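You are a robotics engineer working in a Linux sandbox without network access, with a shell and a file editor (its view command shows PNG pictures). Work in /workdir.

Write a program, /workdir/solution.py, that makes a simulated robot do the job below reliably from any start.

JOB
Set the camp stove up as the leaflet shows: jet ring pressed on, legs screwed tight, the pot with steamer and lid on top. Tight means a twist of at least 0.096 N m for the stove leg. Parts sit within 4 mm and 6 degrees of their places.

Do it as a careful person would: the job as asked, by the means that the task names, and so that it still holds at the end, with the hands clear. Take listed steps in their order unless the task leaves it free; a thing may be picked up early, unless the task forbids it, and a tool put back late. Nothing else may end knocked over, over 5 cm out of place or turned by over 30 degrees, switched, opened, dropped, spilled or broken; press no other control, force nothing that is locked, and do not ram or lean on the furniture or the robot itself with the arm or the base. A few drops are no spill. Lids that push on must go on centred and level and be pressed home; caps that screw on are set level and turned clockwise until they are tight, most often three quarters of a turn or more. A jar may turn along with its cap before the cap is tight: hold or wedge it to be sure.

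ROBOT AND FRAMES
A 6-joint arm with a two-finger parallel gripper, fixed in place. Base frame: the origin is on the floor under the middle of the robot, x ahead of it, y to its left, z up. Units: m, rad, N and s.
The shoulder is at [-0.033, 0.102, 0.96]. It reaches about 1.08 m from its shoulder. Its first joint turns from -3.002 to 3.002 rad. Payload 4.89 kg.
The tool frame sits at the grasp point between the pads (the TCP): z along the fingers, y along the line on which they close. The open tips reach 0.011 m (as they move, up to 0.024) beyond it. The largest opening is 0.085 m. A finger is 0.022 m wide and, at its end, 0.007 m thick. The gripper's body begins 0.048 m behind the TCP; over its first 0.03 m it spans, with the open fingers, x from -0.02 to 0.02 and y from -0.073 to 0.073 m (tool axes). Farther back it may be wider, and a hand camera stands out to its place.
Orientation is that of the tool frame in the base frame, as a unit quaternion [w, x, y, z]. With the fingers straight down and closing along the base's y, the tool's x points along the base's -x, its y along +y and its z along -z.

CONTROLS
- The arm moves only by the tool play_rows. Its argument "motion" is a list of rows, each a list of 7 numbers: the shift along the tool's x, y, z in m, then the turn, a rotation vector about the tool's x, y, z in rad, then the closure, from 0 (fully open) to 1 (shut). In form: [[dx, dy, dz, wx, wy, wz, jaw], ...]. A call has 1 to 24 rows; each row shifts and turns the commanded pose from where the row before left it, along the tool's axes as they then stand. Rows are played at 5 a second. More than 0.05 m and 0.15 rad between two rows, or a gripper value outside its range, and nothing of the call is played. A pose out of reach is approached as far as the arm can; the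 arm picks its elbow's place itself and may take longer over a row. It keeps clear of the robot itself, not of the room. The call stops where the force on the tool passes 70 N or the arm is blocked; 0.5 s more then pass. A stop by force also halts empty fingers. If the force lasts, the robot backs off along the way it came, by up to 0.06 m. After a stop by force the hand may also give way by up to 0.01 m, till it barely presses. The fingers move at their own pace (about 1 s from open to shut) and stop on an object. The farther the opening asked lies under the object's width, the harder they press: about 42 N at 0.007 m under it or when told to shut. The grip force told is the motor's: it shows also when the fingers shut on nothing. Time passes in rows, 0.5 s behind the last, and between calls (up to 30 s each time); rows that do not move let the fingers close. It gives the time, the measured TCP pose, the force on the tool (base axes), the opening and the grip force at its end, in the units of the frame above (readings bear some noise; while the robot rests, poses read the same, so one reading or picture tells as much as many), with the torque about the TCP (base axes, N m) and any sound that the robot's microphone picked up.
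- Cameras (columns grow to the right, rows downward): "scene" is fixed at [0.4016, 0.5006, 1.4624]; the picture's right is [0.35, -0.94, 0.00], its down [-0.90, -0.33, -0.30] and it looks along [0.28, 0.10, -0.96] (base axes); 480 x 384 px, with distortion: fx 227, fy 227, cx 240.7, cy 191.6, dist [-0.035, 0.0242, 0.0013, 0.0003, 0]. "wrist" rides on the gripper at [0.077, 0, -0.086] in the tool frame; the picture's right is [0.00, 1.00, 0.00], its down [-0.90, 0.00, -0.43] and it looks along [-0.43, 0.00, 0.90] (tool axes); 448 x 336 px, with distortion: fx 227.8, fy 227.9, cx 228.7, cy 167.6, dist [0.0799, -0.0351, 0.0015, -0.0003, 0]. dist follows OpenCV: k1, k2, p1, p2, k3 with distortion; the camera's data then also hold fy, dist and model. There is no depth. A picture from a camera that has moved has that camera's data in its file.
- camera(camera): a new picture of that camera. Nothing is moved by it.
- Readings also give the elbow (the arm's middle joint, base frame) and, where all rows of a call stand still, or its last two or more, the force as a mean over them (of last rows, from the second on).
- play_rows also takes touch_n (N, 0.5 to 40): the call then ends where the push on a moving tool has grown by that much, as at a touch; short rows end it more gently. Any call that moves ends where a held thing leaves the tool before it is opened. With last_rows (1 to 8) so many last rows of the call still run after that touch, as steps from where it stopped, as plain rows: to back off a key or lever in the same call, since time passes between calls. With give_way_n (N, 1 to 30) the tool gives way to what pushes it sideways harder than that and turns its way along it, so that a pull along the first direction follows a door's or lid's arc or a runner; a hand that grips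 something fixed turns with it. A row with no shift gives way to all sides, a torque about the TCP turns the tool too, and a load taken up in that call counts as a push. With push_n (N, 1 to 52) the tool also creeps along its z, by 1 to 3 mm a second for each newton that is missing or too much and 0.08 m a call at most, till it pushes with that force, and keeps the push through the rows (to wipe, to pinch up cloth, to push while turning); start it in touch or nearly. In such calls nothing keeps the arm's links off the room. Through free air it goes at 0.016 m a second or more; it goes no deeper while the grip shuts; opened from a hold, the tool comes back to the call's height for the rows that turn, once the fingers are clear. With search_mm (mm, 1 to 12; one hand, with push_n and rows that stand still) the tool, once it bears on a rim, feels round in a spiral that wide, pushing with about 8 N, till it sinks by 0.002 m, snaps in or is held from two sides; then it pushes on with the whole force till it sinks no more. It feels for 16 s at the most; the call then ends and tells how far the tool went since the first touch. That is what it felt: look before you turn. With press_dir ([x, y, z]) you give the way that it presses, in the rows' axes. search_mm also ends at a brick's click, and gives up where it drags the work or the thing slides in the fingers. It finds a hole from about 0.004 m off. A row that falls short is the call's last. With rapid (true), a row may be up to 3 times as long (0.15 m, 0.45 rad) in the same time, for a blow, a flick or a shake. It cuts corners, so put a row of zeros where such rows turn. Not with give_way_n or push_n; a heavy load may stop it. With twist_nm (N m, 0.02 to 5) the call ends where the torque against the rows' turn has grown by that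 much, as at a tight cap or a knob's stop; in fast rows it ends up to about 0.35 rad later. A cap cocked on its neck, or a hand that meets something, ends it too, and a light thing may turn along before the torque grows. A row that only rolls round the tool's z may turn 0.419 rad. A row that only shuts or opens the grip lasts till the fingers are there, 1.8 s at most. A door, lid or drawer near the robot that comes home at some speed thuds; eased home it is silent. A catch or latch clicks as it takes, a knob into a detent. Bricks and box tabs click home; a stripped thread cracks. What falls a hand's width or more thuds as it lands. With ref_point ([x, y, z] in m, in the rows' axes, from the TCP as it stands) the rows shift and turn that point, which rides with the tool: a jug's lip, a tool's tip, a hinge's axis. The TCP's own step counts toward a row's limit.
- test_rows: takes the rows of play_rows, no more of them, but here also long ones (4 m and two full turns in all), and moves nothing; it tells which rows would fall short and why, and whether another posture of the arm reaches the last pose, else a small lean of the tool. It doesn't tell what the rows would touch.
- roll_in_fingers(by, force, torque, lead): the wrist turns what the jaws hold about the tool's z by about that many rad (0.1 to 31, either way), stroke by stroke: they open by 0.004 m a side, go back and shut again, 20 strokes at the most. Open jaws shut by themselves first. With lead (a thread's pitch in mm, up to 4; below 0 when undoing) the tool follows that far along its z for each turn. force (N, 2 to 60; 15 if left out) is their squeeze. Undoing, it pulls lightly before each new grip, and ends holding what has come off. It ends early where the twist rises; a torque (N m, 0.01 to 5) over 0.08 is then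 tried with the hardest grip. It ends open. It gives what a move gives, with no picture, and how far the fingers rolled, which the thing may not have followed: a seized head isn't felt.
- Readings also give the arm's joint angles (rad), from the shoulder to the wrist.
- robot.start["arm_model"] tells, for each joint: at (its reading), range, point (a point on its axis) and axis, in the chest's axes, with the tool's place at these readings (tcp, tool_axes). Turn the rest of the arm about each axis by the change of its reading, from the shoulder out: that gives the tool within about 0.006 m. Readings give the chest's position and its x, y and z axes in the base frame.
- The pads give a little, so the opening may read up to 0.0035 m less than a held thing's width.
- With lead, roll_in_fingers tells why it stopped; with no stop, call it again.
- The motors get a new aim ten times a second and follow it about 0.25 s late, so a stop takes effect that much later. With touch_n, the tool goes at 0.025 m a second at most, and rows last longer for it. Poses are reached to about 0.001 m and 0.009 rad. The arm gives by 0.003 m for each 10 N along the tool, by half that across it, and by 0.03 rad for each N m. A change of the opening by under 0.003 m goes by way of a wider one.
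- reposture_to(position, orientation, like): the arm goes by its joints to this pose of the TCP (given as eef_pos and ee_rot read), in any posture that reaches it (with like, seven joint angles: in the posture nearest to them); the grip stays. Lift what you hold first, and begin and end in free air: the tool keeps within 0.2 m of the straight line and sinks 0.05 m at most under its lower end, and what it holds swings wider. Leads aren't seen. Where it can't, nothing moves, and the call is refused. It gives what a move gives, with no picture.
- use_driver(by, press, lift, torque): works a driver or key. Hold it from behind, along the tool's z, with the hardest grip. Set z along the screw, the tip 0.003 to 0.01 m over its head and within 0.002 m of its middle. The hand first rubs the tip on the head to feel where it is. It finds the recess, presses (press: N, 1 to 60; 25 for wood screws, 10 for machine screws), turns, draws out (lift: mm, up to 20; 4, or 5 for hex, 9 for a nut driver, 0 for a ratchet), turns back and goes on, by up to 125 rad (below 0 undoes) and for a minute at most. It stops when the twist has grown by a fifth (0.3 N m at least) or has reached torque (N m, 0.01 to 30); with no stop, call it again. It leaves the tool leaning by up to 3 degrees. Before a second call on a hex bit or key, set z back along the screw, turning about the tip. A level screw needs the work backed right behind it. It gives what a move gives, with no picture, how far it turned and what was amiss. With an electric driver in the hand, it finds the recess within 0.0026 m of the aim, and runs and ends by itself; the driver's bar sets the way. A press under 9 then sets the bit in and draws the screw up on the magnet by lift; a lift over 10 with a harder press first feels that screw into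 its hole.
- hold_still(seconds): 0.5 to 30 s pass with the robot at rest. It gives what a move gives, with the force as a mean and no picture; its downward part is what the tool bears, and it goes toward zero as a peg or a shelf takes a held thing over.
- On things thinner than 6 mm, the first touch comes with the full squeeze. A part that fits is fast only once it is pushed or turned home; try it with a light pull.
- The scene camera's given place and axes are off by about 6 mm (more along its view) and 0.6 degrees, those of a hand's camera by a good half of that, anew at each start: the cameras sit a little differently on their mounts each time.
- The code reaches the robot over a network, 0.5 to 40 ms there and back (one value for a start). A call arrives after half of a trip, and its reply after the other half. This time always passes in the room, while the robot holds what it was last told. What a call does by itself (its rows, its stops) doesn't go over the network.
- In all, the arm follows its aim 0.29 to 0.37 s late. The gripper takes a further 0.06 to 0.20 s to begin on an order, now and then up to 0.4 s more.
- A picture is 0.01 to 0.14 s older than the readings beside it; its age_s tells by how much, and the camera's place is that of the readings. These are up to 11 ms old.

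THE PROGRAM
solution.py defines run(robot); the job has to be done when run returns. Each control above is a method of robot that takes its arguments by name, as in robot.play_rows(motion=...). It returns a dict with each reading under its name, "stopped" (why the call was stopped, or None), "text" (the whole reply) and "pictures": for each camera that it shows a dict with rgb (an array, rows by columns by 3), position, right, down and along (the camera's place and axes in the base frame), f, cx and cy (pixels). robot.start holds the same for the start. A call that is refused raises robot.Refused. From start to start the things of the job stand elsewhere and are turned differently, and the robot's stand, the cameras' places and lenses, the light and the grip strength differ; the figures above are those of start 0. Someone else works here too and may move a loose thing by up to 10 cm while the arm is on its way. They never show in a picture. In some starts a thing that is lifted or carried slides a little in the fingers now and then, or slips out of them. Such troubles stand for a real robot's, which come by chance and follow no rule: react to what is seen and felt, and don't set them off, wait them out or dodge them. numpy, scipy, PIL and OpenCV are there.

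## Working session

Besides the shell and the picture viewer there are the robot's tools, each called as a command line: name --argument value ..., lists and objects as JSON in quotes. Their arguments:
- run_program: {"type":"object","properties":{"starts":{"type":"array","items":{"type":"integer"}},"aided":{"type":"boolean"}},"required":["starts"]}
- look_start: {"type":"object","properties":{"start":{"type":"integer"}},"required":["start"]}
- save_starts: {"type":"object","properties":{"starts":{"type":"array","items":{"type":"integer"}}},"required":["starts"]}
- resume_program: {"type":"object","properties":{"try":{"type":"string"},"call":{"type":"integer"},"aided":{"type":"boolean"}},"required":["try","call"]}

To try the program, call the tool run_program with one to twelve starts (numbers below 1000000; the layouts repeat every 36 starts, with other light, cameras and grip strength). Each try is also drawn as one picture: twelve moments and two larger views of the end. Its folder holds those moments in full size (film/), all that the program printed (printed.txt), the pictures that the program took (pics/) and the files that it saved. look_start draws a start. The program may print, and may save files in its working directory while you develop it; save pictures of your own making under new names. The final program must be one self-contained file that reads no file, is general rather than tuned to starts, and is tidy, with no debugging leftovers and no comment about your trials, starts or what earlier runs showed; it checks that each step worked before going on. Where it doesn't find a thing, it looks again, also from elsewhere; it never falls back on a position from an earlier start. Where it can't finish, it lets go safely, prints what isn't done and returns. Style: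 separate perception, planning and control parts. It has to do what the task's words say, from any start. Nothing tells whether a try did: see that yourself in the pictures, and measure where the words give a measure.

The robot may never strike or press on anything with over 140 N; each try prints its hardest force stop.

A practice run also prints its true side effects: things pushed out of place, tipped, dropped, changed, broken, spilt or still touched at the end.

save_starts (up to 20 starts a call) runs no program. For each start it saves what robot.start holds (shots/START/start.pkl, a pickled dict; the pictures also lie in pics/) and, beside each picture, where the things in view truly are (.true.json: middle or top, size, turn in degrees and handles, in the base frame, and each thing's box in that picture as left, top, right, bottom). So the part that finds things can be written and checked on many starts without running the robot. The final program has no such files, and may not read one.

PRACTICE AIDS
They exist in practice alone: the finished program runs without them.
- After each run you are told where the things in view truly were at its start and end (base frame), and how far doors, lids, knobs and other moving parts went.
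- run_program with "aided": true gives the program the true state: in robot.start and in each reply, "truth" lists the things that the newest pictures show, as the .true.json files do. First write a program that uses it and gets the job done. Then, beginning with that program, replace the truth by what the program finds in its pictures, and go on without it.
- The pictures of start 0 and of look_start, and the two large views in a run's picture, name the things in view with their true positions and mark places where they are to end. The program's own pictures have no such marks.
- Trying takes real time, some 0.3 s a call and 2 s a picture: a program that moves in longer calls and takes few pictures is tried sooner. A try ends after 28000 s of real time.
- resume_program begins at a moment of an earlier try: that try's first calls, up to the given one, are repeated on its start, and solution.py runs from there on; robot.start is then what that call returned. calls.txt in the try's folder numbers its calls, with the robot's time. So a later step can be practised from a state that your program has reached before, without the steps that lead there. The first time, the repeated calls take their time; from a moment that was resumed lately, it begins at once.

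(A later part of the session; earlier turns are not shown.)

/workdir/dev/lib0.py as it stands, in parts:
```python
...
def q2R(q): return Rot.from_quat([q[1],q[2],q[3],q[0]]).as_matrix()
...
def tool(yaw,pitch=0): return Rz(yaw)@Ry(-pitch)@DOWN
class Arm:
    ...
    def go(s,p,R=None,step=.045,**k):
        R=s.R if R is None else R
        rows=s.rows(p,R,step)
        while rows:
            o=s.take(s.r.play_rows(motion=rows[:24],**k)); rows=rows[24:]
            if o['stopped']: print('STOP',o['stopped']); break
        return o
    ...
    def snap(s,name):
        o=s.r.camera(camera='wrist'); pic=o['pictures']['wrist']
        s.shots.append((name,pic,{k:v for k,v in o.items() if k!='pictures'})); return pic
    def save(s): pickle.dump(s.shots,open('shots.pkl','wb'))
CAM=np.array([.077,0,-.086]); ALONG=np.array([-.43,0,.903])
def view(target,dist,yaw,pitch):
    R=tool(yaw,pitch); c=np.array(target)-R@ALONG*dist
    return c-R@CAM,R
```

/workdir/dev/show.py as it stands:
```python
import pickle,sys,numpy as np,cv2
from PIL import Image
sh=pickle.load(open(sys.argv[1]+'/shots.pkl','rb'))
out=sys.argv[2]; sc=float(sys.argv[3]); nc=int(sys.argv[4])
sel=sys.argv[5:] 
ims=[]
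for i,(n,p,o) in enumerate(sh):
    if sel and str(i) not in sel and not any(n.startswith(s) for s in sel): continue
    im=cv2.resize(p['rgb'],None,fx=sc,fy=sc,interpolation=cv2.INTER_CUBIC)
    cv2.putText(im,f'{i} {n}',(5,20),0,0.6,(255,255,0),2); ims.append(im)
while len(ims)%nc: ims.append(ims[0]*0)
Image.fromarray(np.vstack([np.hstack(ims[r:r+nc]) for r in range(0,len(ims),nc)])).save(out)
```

View /workdir/v/a.png

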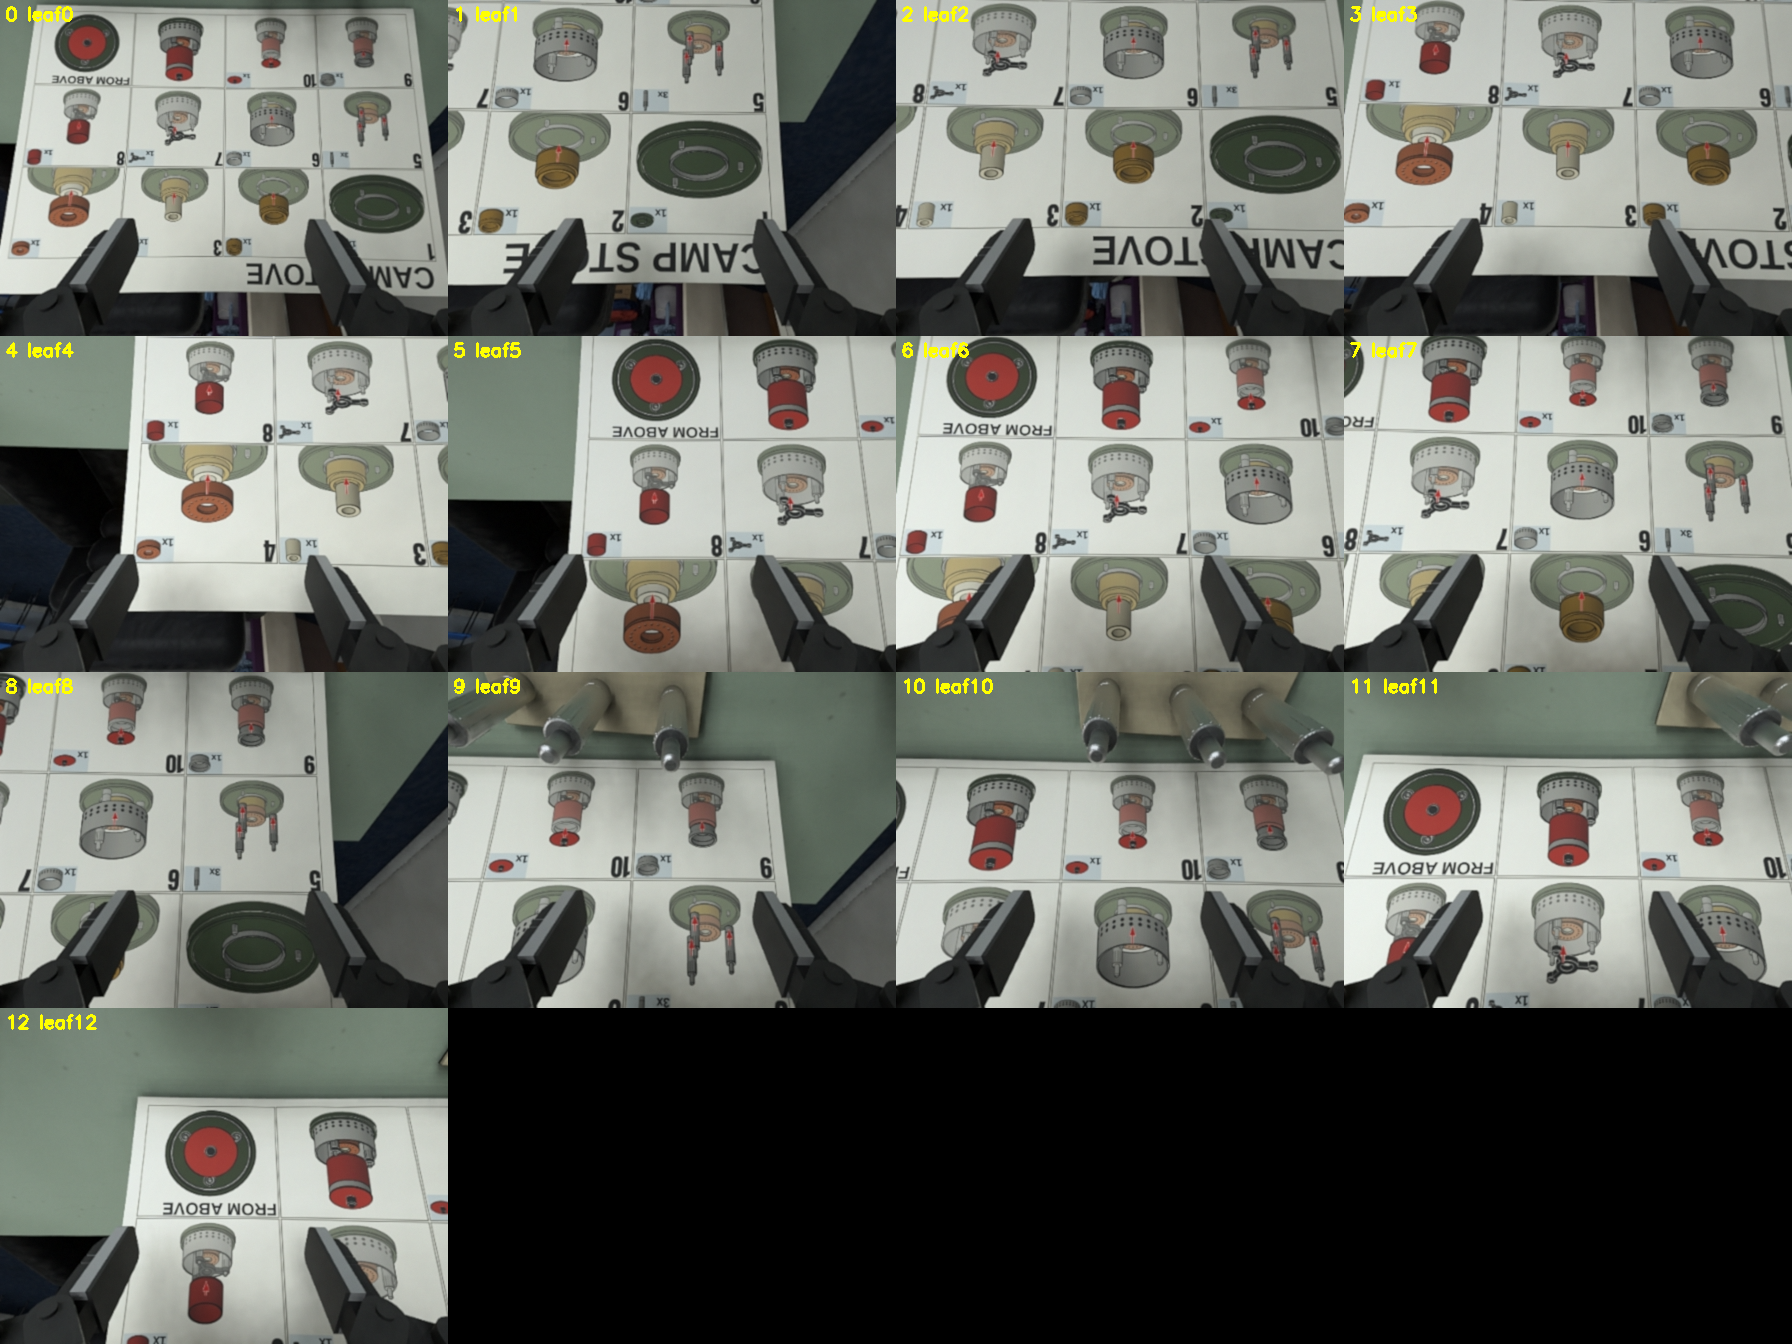

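```bash
cd /workdir; python3 - <<'E'
import pickle,cv2,numpy as np
from PIL import Image
sh=pickle.load(open('runs/004_start9/shots.pkl','rb'))
def crop(i,x,y,r=60):
    im=sh[i][1]['rgb']; im=cv2.copyMakeBorder(im,r,r,r,r,0)
    return cv2.resize(im[y:y+2*r,x:x+2*r][::-1,::-1],None,fx=3.6,fy=3.6,interpolation=cv2.INTER_CUBIC)
c=[crop(1,252,160),crop(7,238,265),crop(6,222,265),crop(5,205,275),crop(9,262,262),crop(10,236,265),crop(11,222,265),crop(12,208,270),crop(10,375,138),crop(10,236,140),crop(11,225,145),crop(12,210,145)]
Image.fromarray(np.vstack([np.hstack(c[i:i+4]) for i in (0,4,8)])).save('v/a.png')
E
cat dev/lib0.py > solution.py; cat >> solution.py <<'E'
def run(robot):
    a=Arm(robot)
    T={}
    for t in robot.start['truth']: T.setdefault(t['name'],t)
    yaw=np.radians(46)
    o=a.go(a.p+[0,0,.03])
    for n in ['wick tube','jet ring','trivet','brass burner','stove foot','wind shield','pot lid','enamel pot','steamer basket','leg holder']:
        c=np.array(T[n]['centre']); top=T[n]['foot_top_z'][1]
        if n=='leg holder': top=.833; c[2]=.79
        for k,(pitch,h,off) in enumerate([(-.44,.0,0),(0,.03,0),(0.35,.03,0)]):
            R=tool(yaw,pitch); al=R@ALONG
            # camera distance such that TCP is h above the top
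            dz=(R@CAM)[2]
            dist=(top+(h if k else .03)+dz-c[2])/-al[2]
            p,R=view(c,dist,yaw,pitch)
            if n=='leg holder' and k==0: continue
            if k==0:
                q=p.copy(); q[2]=.92; a.go([*a.p[:2],.92]); a.go(q,R)
            if n=='leg holder' and k==1:
                q=p.copy(); q[2]=.92; a.go([*a.p[:2],.92]); a.go(q,R)
            a.go(p,R); a.go(a.p); a.snap(n+str(k))
    a.save()
E
```

```text
(no output)
```

View /workdir/v/a.png

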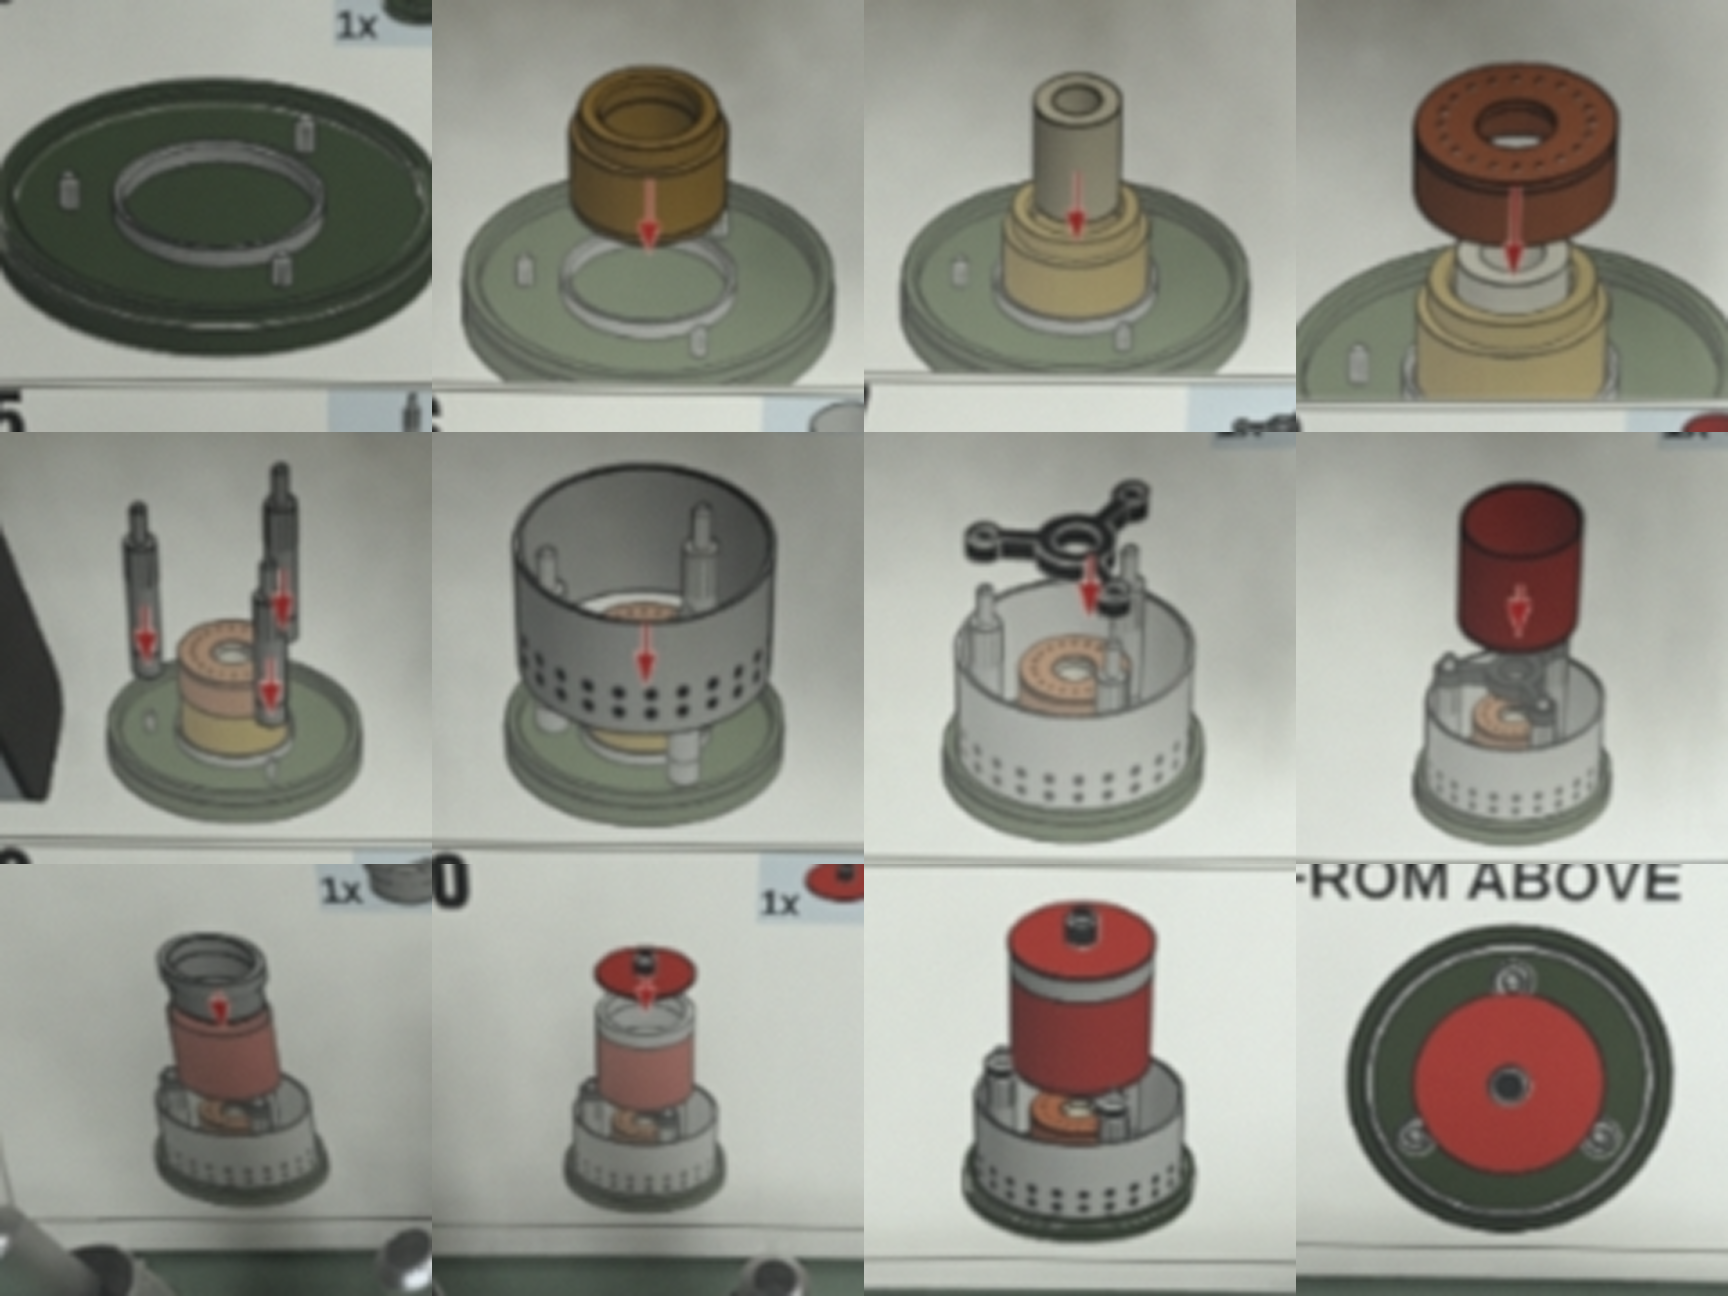

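run_program --starts '[9]' --aided true

```text
start 9: the program ran to its end; ended at 104 s after 108 calls; force stops 0; side effects: none; picture: runs/005_start9/film.png
truly, at the start (base frame, m): stove foot middle [0.479, 0.486, 0.751], turned 55.0 degrees; brass burner middle [0.345, 0.754, 0.758], turned -42.0 degrees; wick tube middle [0.306, 0.435, 0.76], turned -43.0 degrees; wind shield middle [0.527, 0.293, 0.769], turned -45.0 degrees; trivet middle [0.243, 0.632, 0.745], turned 78.0 degrees; enamel pot middle [0.611, 0.384, 0.773], turned 133.0 degrees; steamer basket middle [0.722, 0.284, 0.76], turned -71.0 degrees; pot lid middle [0.621, 0.202, 0.753], turned -35.0 degrees; jet ring middle [0.417, 0.363, 0.75], turned -137.0 degrees; stove leg middle [0.478, 0.686, 0.789], turned -47.0 degrees; stove leg middle [0.511, 0.651, 0.789], turned -47.0 degrees; stove leg middle [0.544, 0.616, 0.789], turned -47.0 degrees; leg holder middle [0.511, 0.651, 0.748], turned -47.0 degrees; leaflet middle [0.667, 0.696, 0.873], turned -44.0 degrees
truly, at the end (base frame, m): stove foot middle [0.479, 0.486, 0.751], turned 55.0 degrees; brass burner middle [0.345, 0.754, 0.758], turned -42.0 degrees; wick tube middle [0.306, 0.435, 0.76], turned -43.0 degrees; wind shield middle [0.517, 0.238, 0.769], turned -46.0 degrees; trivet middle [0.243, 0.632, 0.745], turned 78.0 degrees; enamel pot middle [0.611, 0.384, 0.773], turned 133.0 degrees; steamer basket middle [0.722, 0.284, 0.76], turned -71.0 degrees; pot lid middle [0.621, 0.202, 0.753], turned -35.0 degrees; jet ring middle [0.417, 0.363, 0.75], turned -137.0 degrees; stove leg middle [0.478, 0.686, 0.789], turned -47.0 degrees; stove leg middle [0.511, 0.651, 0.789], turned -47.0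 degrees; stove leg middle [0.544, 0.616, 0.789], turned -47.0 degrees; leg holder middle [0.511, 0.651, 0.748], turned -47.0 degrees; leaflet middle [0.667, 0.696, 0.873], turned -44.0 degrees
```

```bash
cd /workdir; cat runs/005_start9/printed.txt; python3 dev/show.py runs/005_start9 v/a.png 1.3 3 0 1 2 3 4 5 6 7 8 9 10 11;  python3 dev/show.py runs/005_start9 v/b.png 1.3 3 12 13 14 15 16 17 18 19 20 21 22 23; python3 dev/show.py runs/005_start9 v/c.png 1.3 3 24 25 26 27 28
```

```text
(no output)
```

View /workdir/v/a.png

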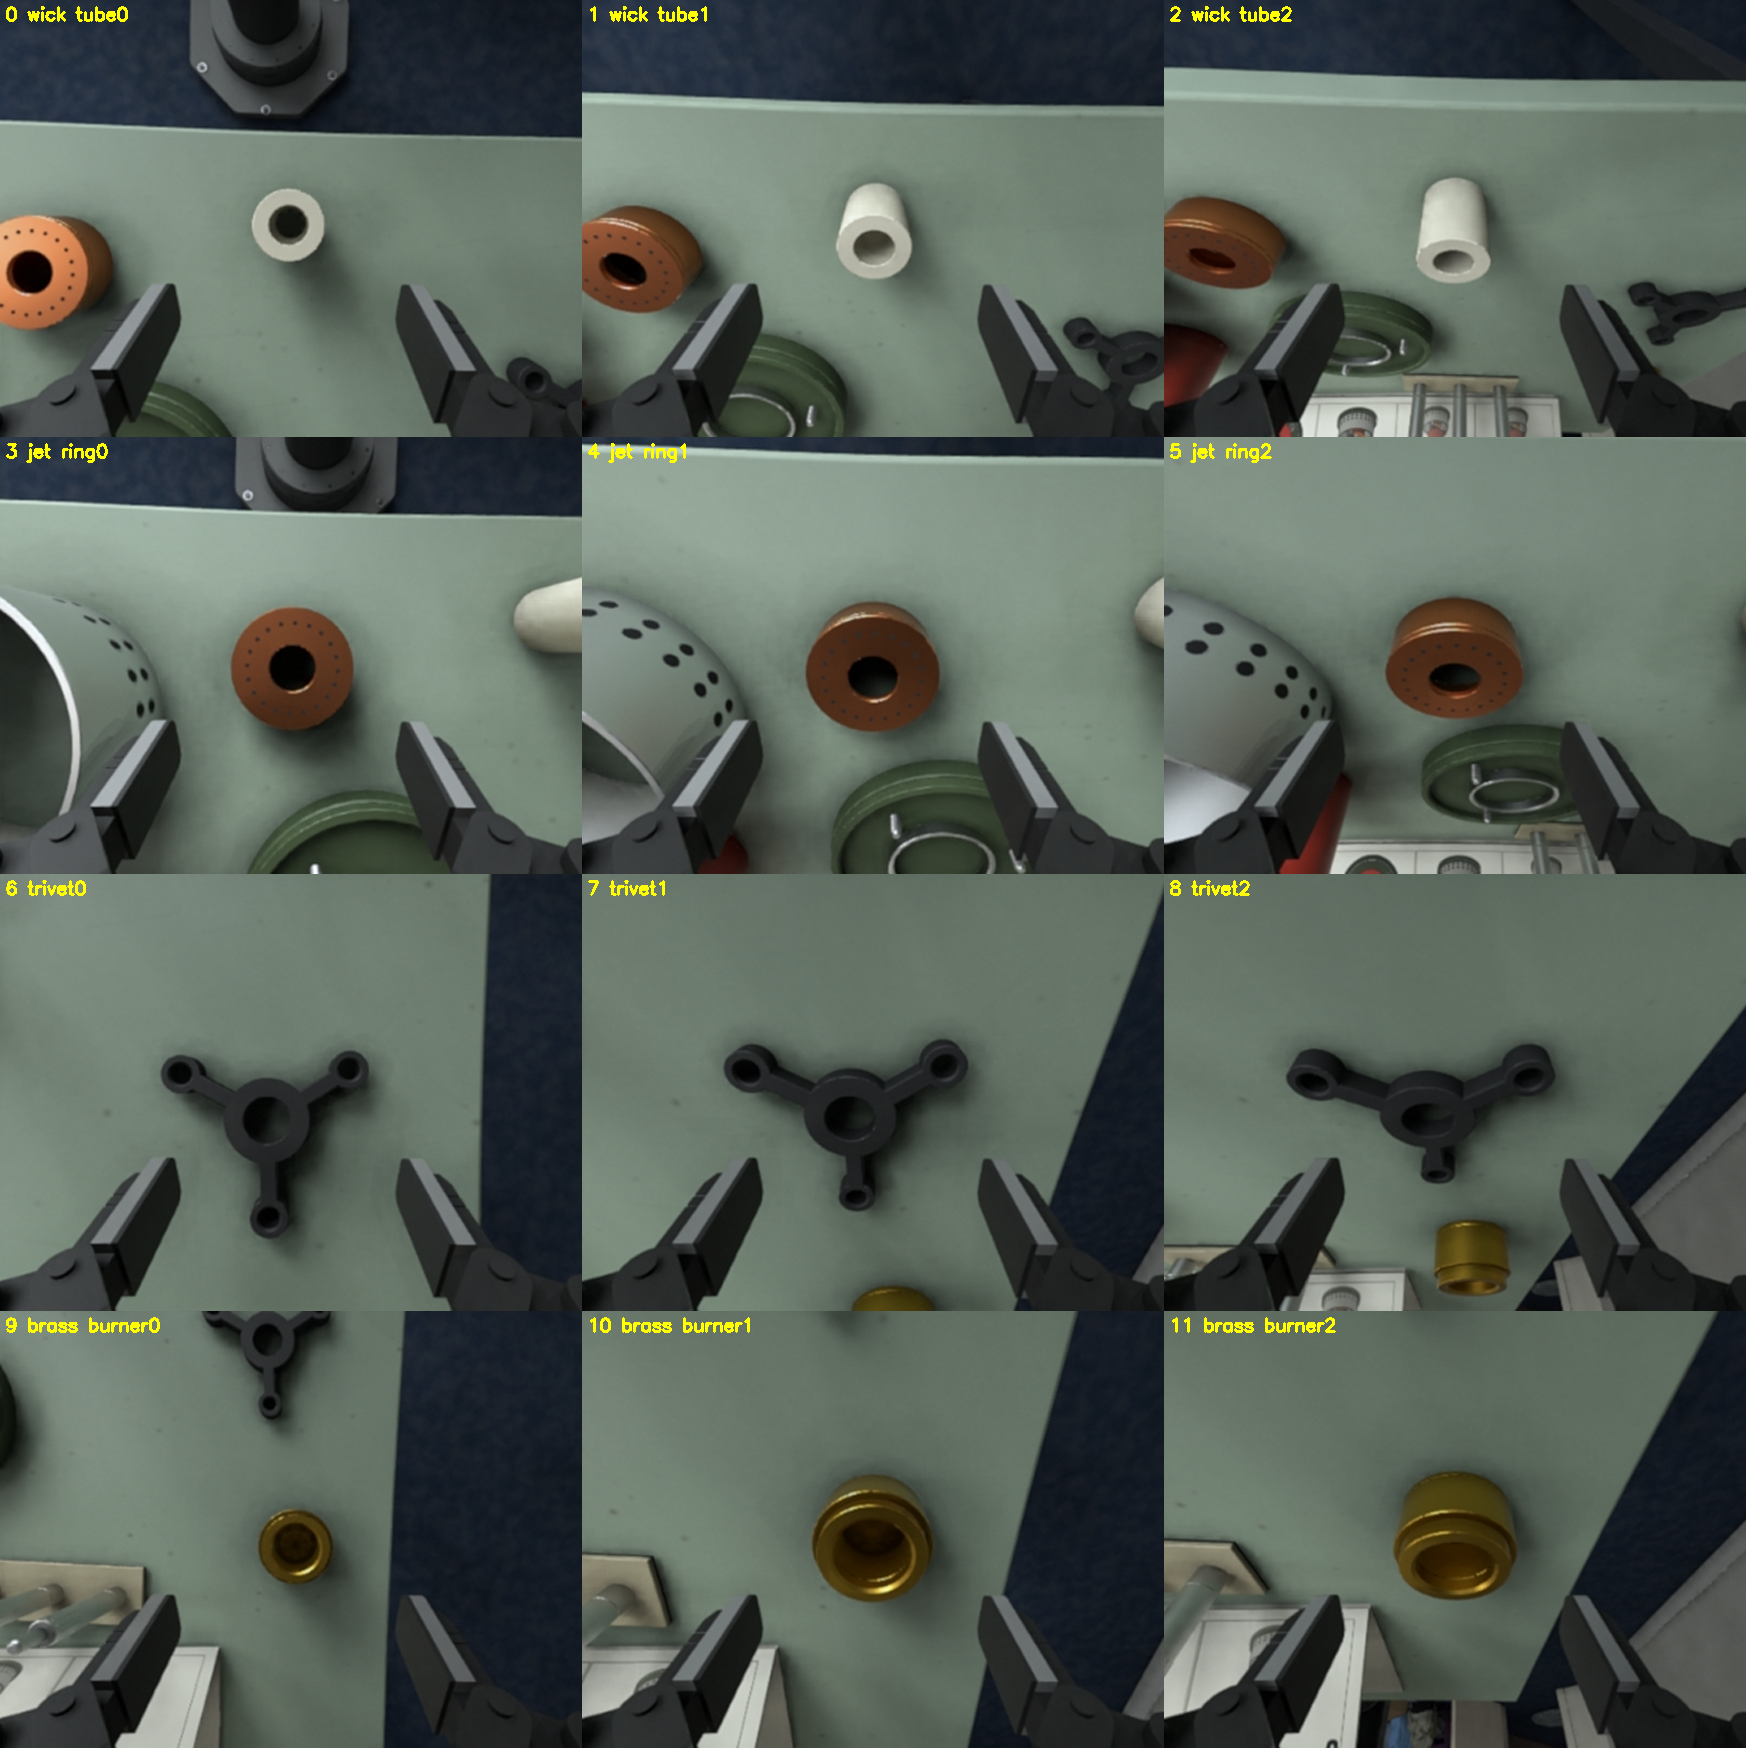

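View /workdir/v/b.png

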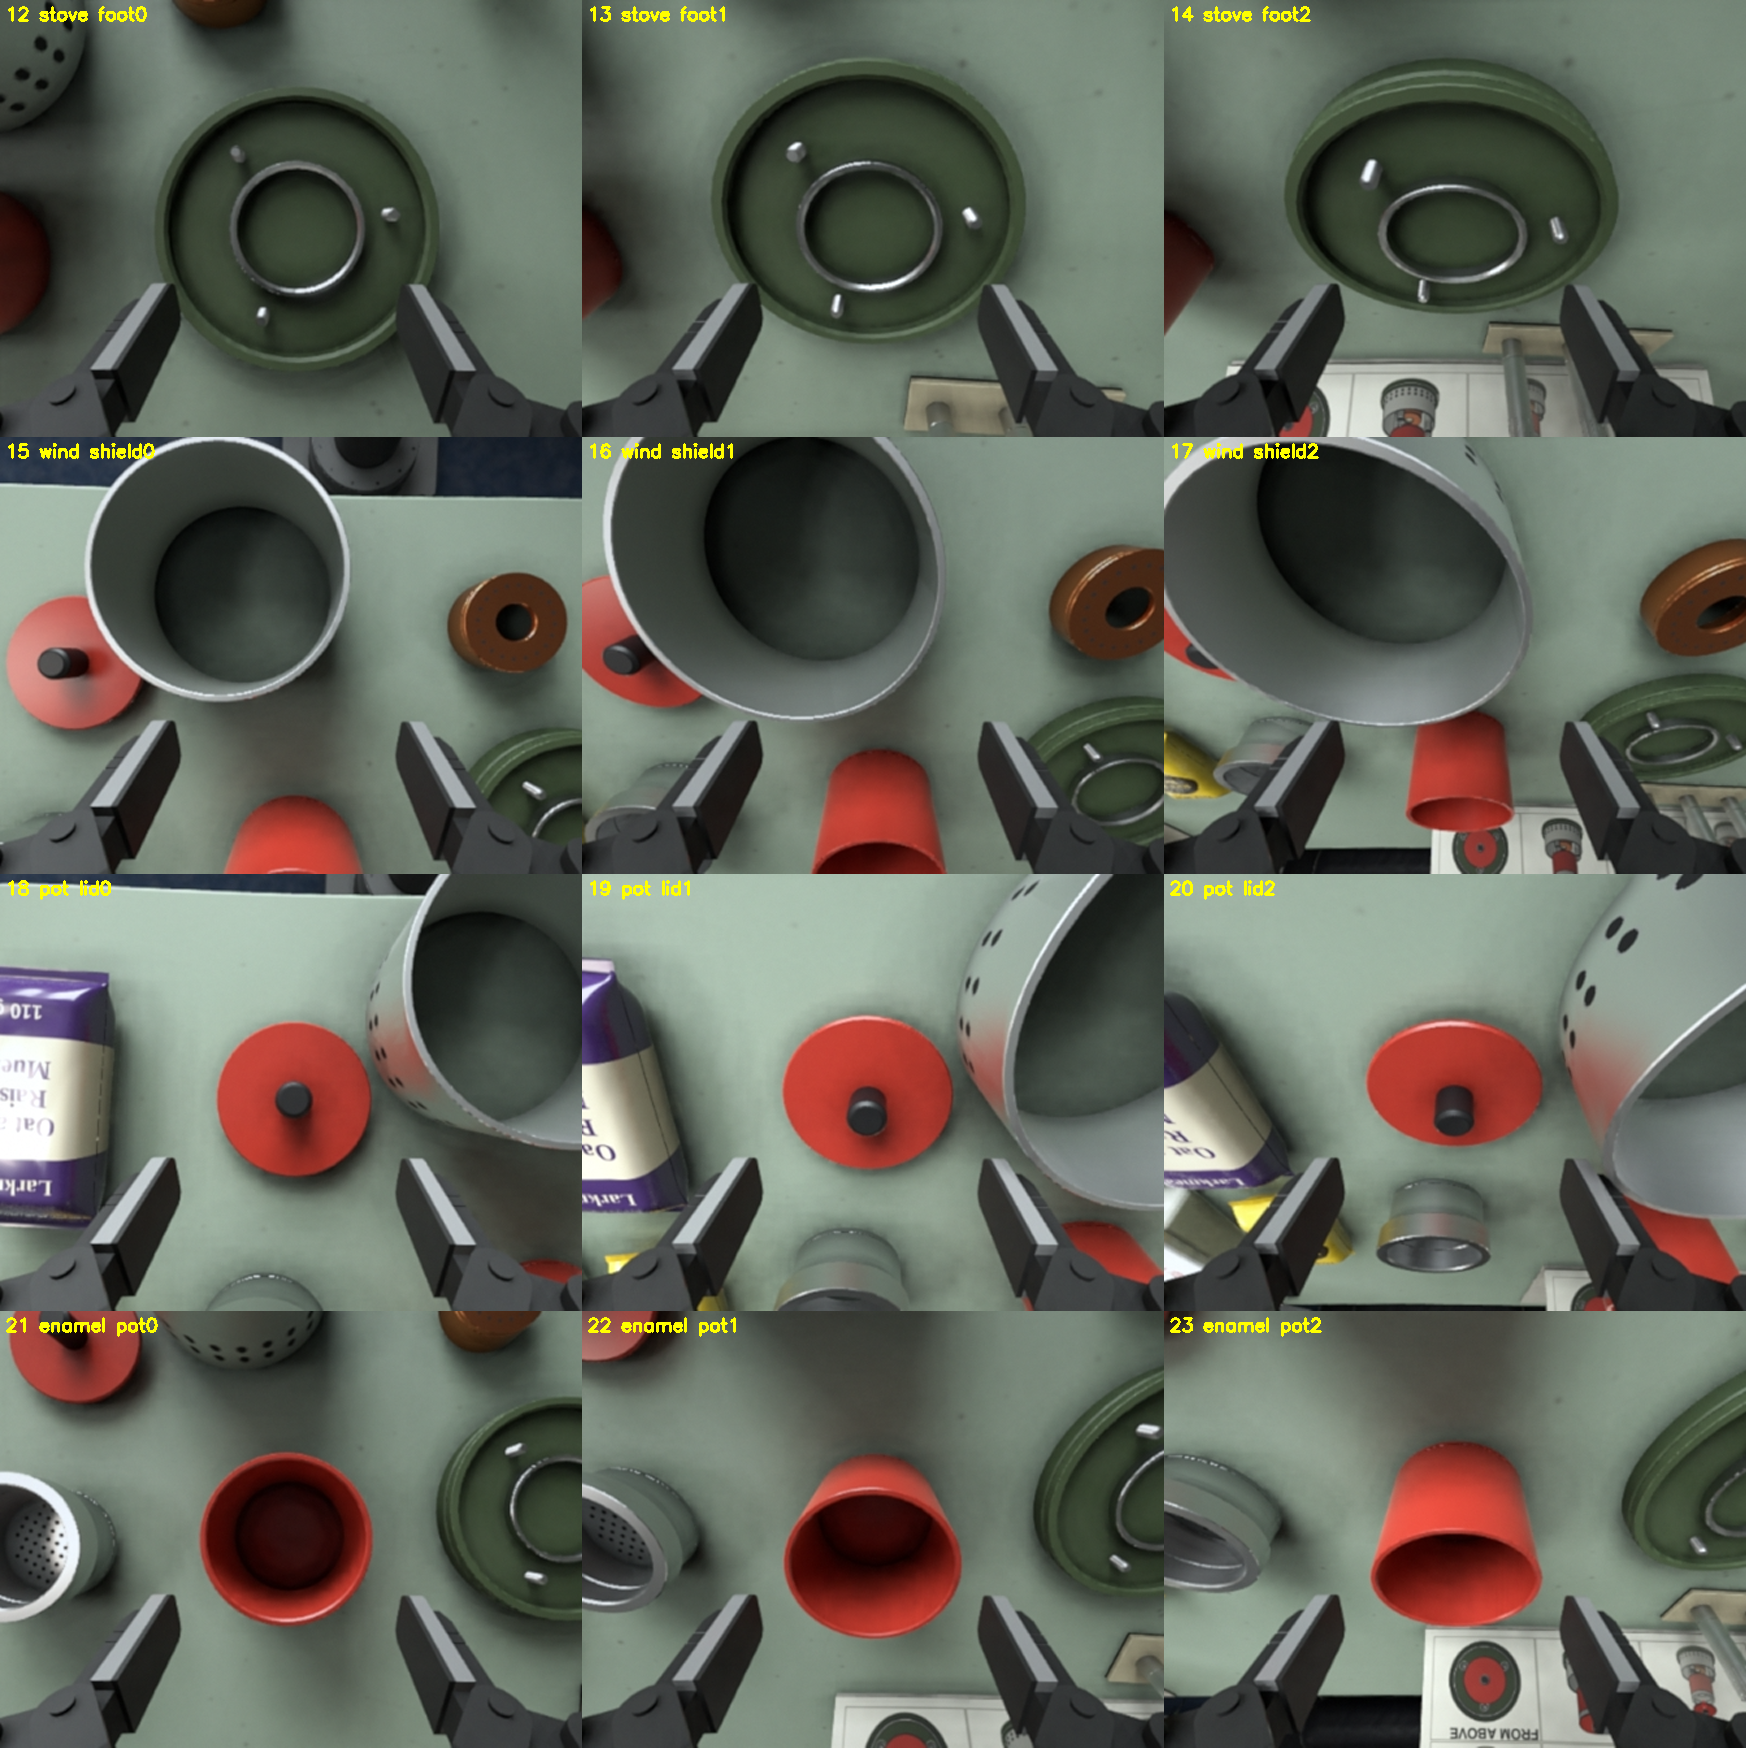

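View /workdir/v/c.png

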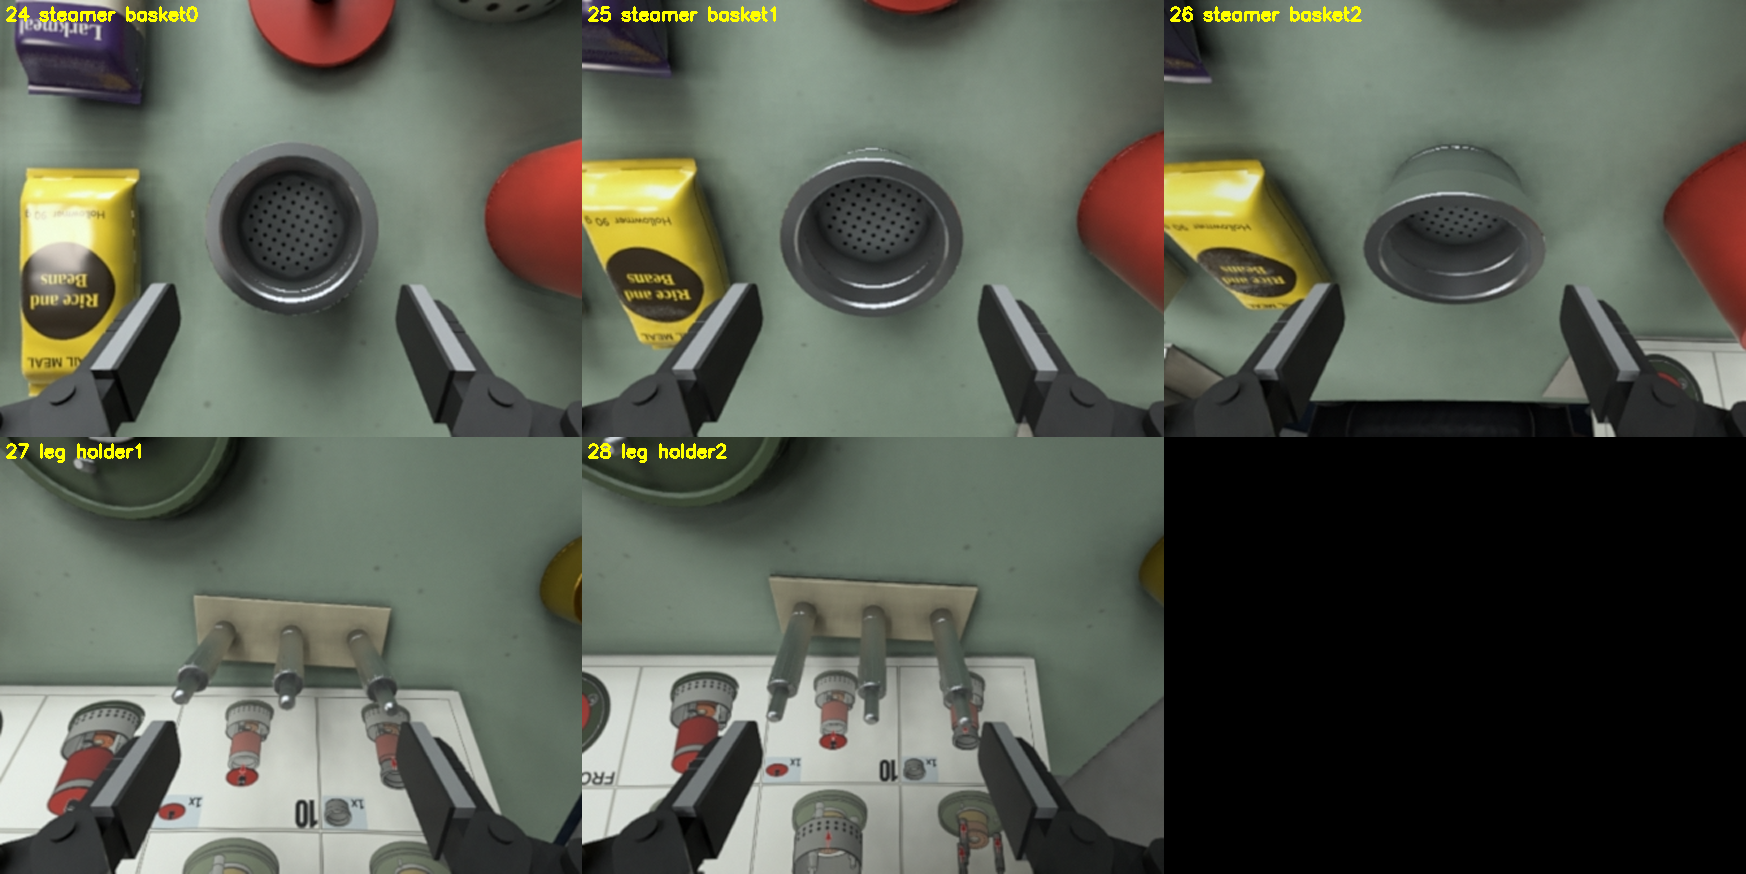

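```bash
cd /workdir; cat > dev/cam.py <<'E'
import numpy as np, cv2, pickle
from scipy.spatial.transform import Rotation as Rot
class Cam:
    def __init__(s,pic,corr=None):
        s.rgb=pic['rgb']; s.c=np.array(pic['position'],float)
        M=np.array([pic['right'],pic['down'],pic['along']],float).T
        u,_,vt=np.linalg.svd(M); s.R=u@vt
        if corr is not None:
            s.c=s.c+s.R@corr[:3]; s.R=s.R@Rot.from_rotvec(corr[3:]).as_matrix()
        s.fx,s.fy,s.cx,s.cy=pic['f'],pic.get('fy',pic['f']),pic['cx'],pic['cy']; s.d=np.array(pic['dist'],float)
        s.K=np.array([[s.fx,0,s.cx],[0,s.fy,s.cy],[0,0,1]])
    def proj(s,P):
        q=(np.asarray(P)-s.c)@s.R; x=q[...,0]/q[...,2]; y=q[...,1]/q[...,2]
        k1,k2,p1,p2,k3=s.d; r2=x*x+y*y; g=1+r2*(k1+r2*(k2+r2*k3))
        return np.stack([s.fx*(x*g+2*p1*x*y+p2*(r2+2*x*x))+s.cx, s.fy*(y*g+p1*(r2+2*y*y)+2*p2*x*y)+s.cy],-1)
    def ortho(s,c,z,half,res):
        n=int(round(2*half/res)); g=(np.arange(n)-n/2+.5)*res
        X,Y=np.meshgrid(g,-g); P=np.stack([c[0]+X,c[1]+Y,X*0+z],-1)
        uv=s.proj(P).astype(np.float32)
        return cv2.remap(s.rgb,uv[...,0],uv[...,1],cv2.INTER_CUBIC)
    def ray(s,uv):
        n=cv2.undistortPointsIter(np.array(uv,float).reshape(-1,1,2),s.K,s.d,None,None,(3,30,1e-9)).reshape(-1,2)
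        return np.c_[n,np.ones(len(n))]@s.R.T
    def hit(s,uv,z):
        d=s.ray(uv); return s.c+d*((z-s.c[2])/d[:,2])[:,None]
E
python3 - <<'E'
import sys; sys.path.insert(0,'dev')
from cam import *
from lib0 import q2R
import json,glob
for i in range(40):
    s=pickle.load(open(f'shots/{i}/start.pkl','rb')); p=s['pictures']['wrist']; c=Cam(p); R=q2R(s['ee_rot'])
    if i<14 or i==16: print(i,np.round(R.T@(c.c-s['eef_pos'])*1000,1),np.round(Rot.from_matrix(R.T@c.R).as_rotvec(),4),p['f'],p['cx'],p['cy'],p['dist'],p['age_s'],np.round((np.array(s['arm_model']['tcp'])+s['chest position']-s['eef_pos'])*1000,1))
E
tail -3 runs/005_start9/calls.txt
```

```text
0 [ 76.3   0.3 -85.8] [-0.3481 -0.349   1.5421] 227.8 228.7 167.6 [ 0.0799 -0.0351  0.0015 -0.0003  0.    ] 0.024 [ 0.5  0.1 -0.1]
1 [ 78.2   0.5 -84.9] [-0.349  -0.3486  1.5435] 227.8 228.7 167.6 [ 0.0799 -0.0351  0.0015 -0.0003  0.    ] 0.042 [ 0.   0.2 -0. ]
2 [ 77.1   0.4 -85.8] [-0.3495 -0.3512  1.5431] 227.8 228.7 167.6 [ 0.0799 -0.0351  0.0015 -0.0003  0.    ] 0.02 [-0.1 -0.1 -0. ]
3 [ 76.4   0.  -85.7] [-0.3488 -0.3492  1.5429] 227.8 228.7 167.6 [ 0.0799 -0.0351  0.0015 -0.0003  0.    ] 0.104 [-0.1  0.  -0.1]
4 [ 76.5  -0.3 -85.9] [-0.3473 -0.3498  1.5401] 227.8 228.7 167.6 [ 0.0799 -0.0351  0.0015 -0.0003  0.    ] 0.094 [ 0.  -0.3 -0.1]
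5 [ 77.    0.3 -85.6] [-0.3487 -0.3476  1.5412] 227.8 228.7 167.6 [ 0.0799 -0.0351  0.0015 -0.0003  0.    ] 0.042 [0.2 0.2 0. ]
6 [ 76.7   0.  -85.7] [-0.3499 -0.3485  1.5419] 227.8 228.7 167.6 [ 0.0799 -0.0351  0.0015 -0.0003  0.    ] 0.091 [ 0.  -0.3 -0.2]
7 [ 77.    0.2 -85.8] [-0.348  -0.3487  1.5426] 227.8 228.7 167.6 [ 0.0799 -0.0351  0.0015 -0.0003  0.    ] 0.036 [-0.3  0.1  0.1]
8 [ 76.6   0.3 -85.7] [-0.347  -0.3495  1.5436] 227.8 228.7 167.6 [ 0.0799 -0.0351  0.0015 -0.0003  0.    ] 0.109 [ 0.3 -0.1  0.1]
9 [ 76.5  -0.1 -86.1] [-0.3489 -0.3497  1.5435] 227.8 228.7 167.6 [ 0.0799 -0.0351  0.0015 -0.0003  0.    ] 0.034 [-0.1 -0.1  0.1]
10 [ 76.9   0.  -85.7] [-0.3487 -0.3485  1.5429] 227.8 228.7 167.6 [ 0.0799 -0.0351  0.0015 -0.0003  0.    ] 0.051 [-0.1 -0.1  0.2]
11 [ 76.7  -0.2 -85.7] [-0.3477 -0.3488  1.5425] 227.8 228.7 167.6 [ 0.0799 -0.0351  0.0015 -0.0003  0.    ] 0.022 [ 0.2 -0.3  0. ]
12 [ 77.7   0.2 -85.3] [-0.3479 -0.35    1.5431] 227.8 228.7 167.6 [ 0.0799 -0.0351  0.0015 -0.0003  0.    ] 0.1 [ 0.   0.1 -0.1]
13 [ 76.9   0.  -86. ] [-0.3494 -0.3499  1.5425] 227.8 228.7 167.6 [ 0.0799 -0.0351  0.0015 -0.0003  0.    ] 0.036 [0.1 0.1 0.1]
16 [ 75.3  -0.2 -83.2] [-0.3493 -0.3494  1.542 ] 227.8 228.7 167.6 [ 0.0799 -0.0351  0.0015 -0.0003  0.    ] 0.113 [ 0.3 -0.1  0.1]
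106 102.7 s play_rows
107 103.5 s play_rows
108 103.5 s camera
```

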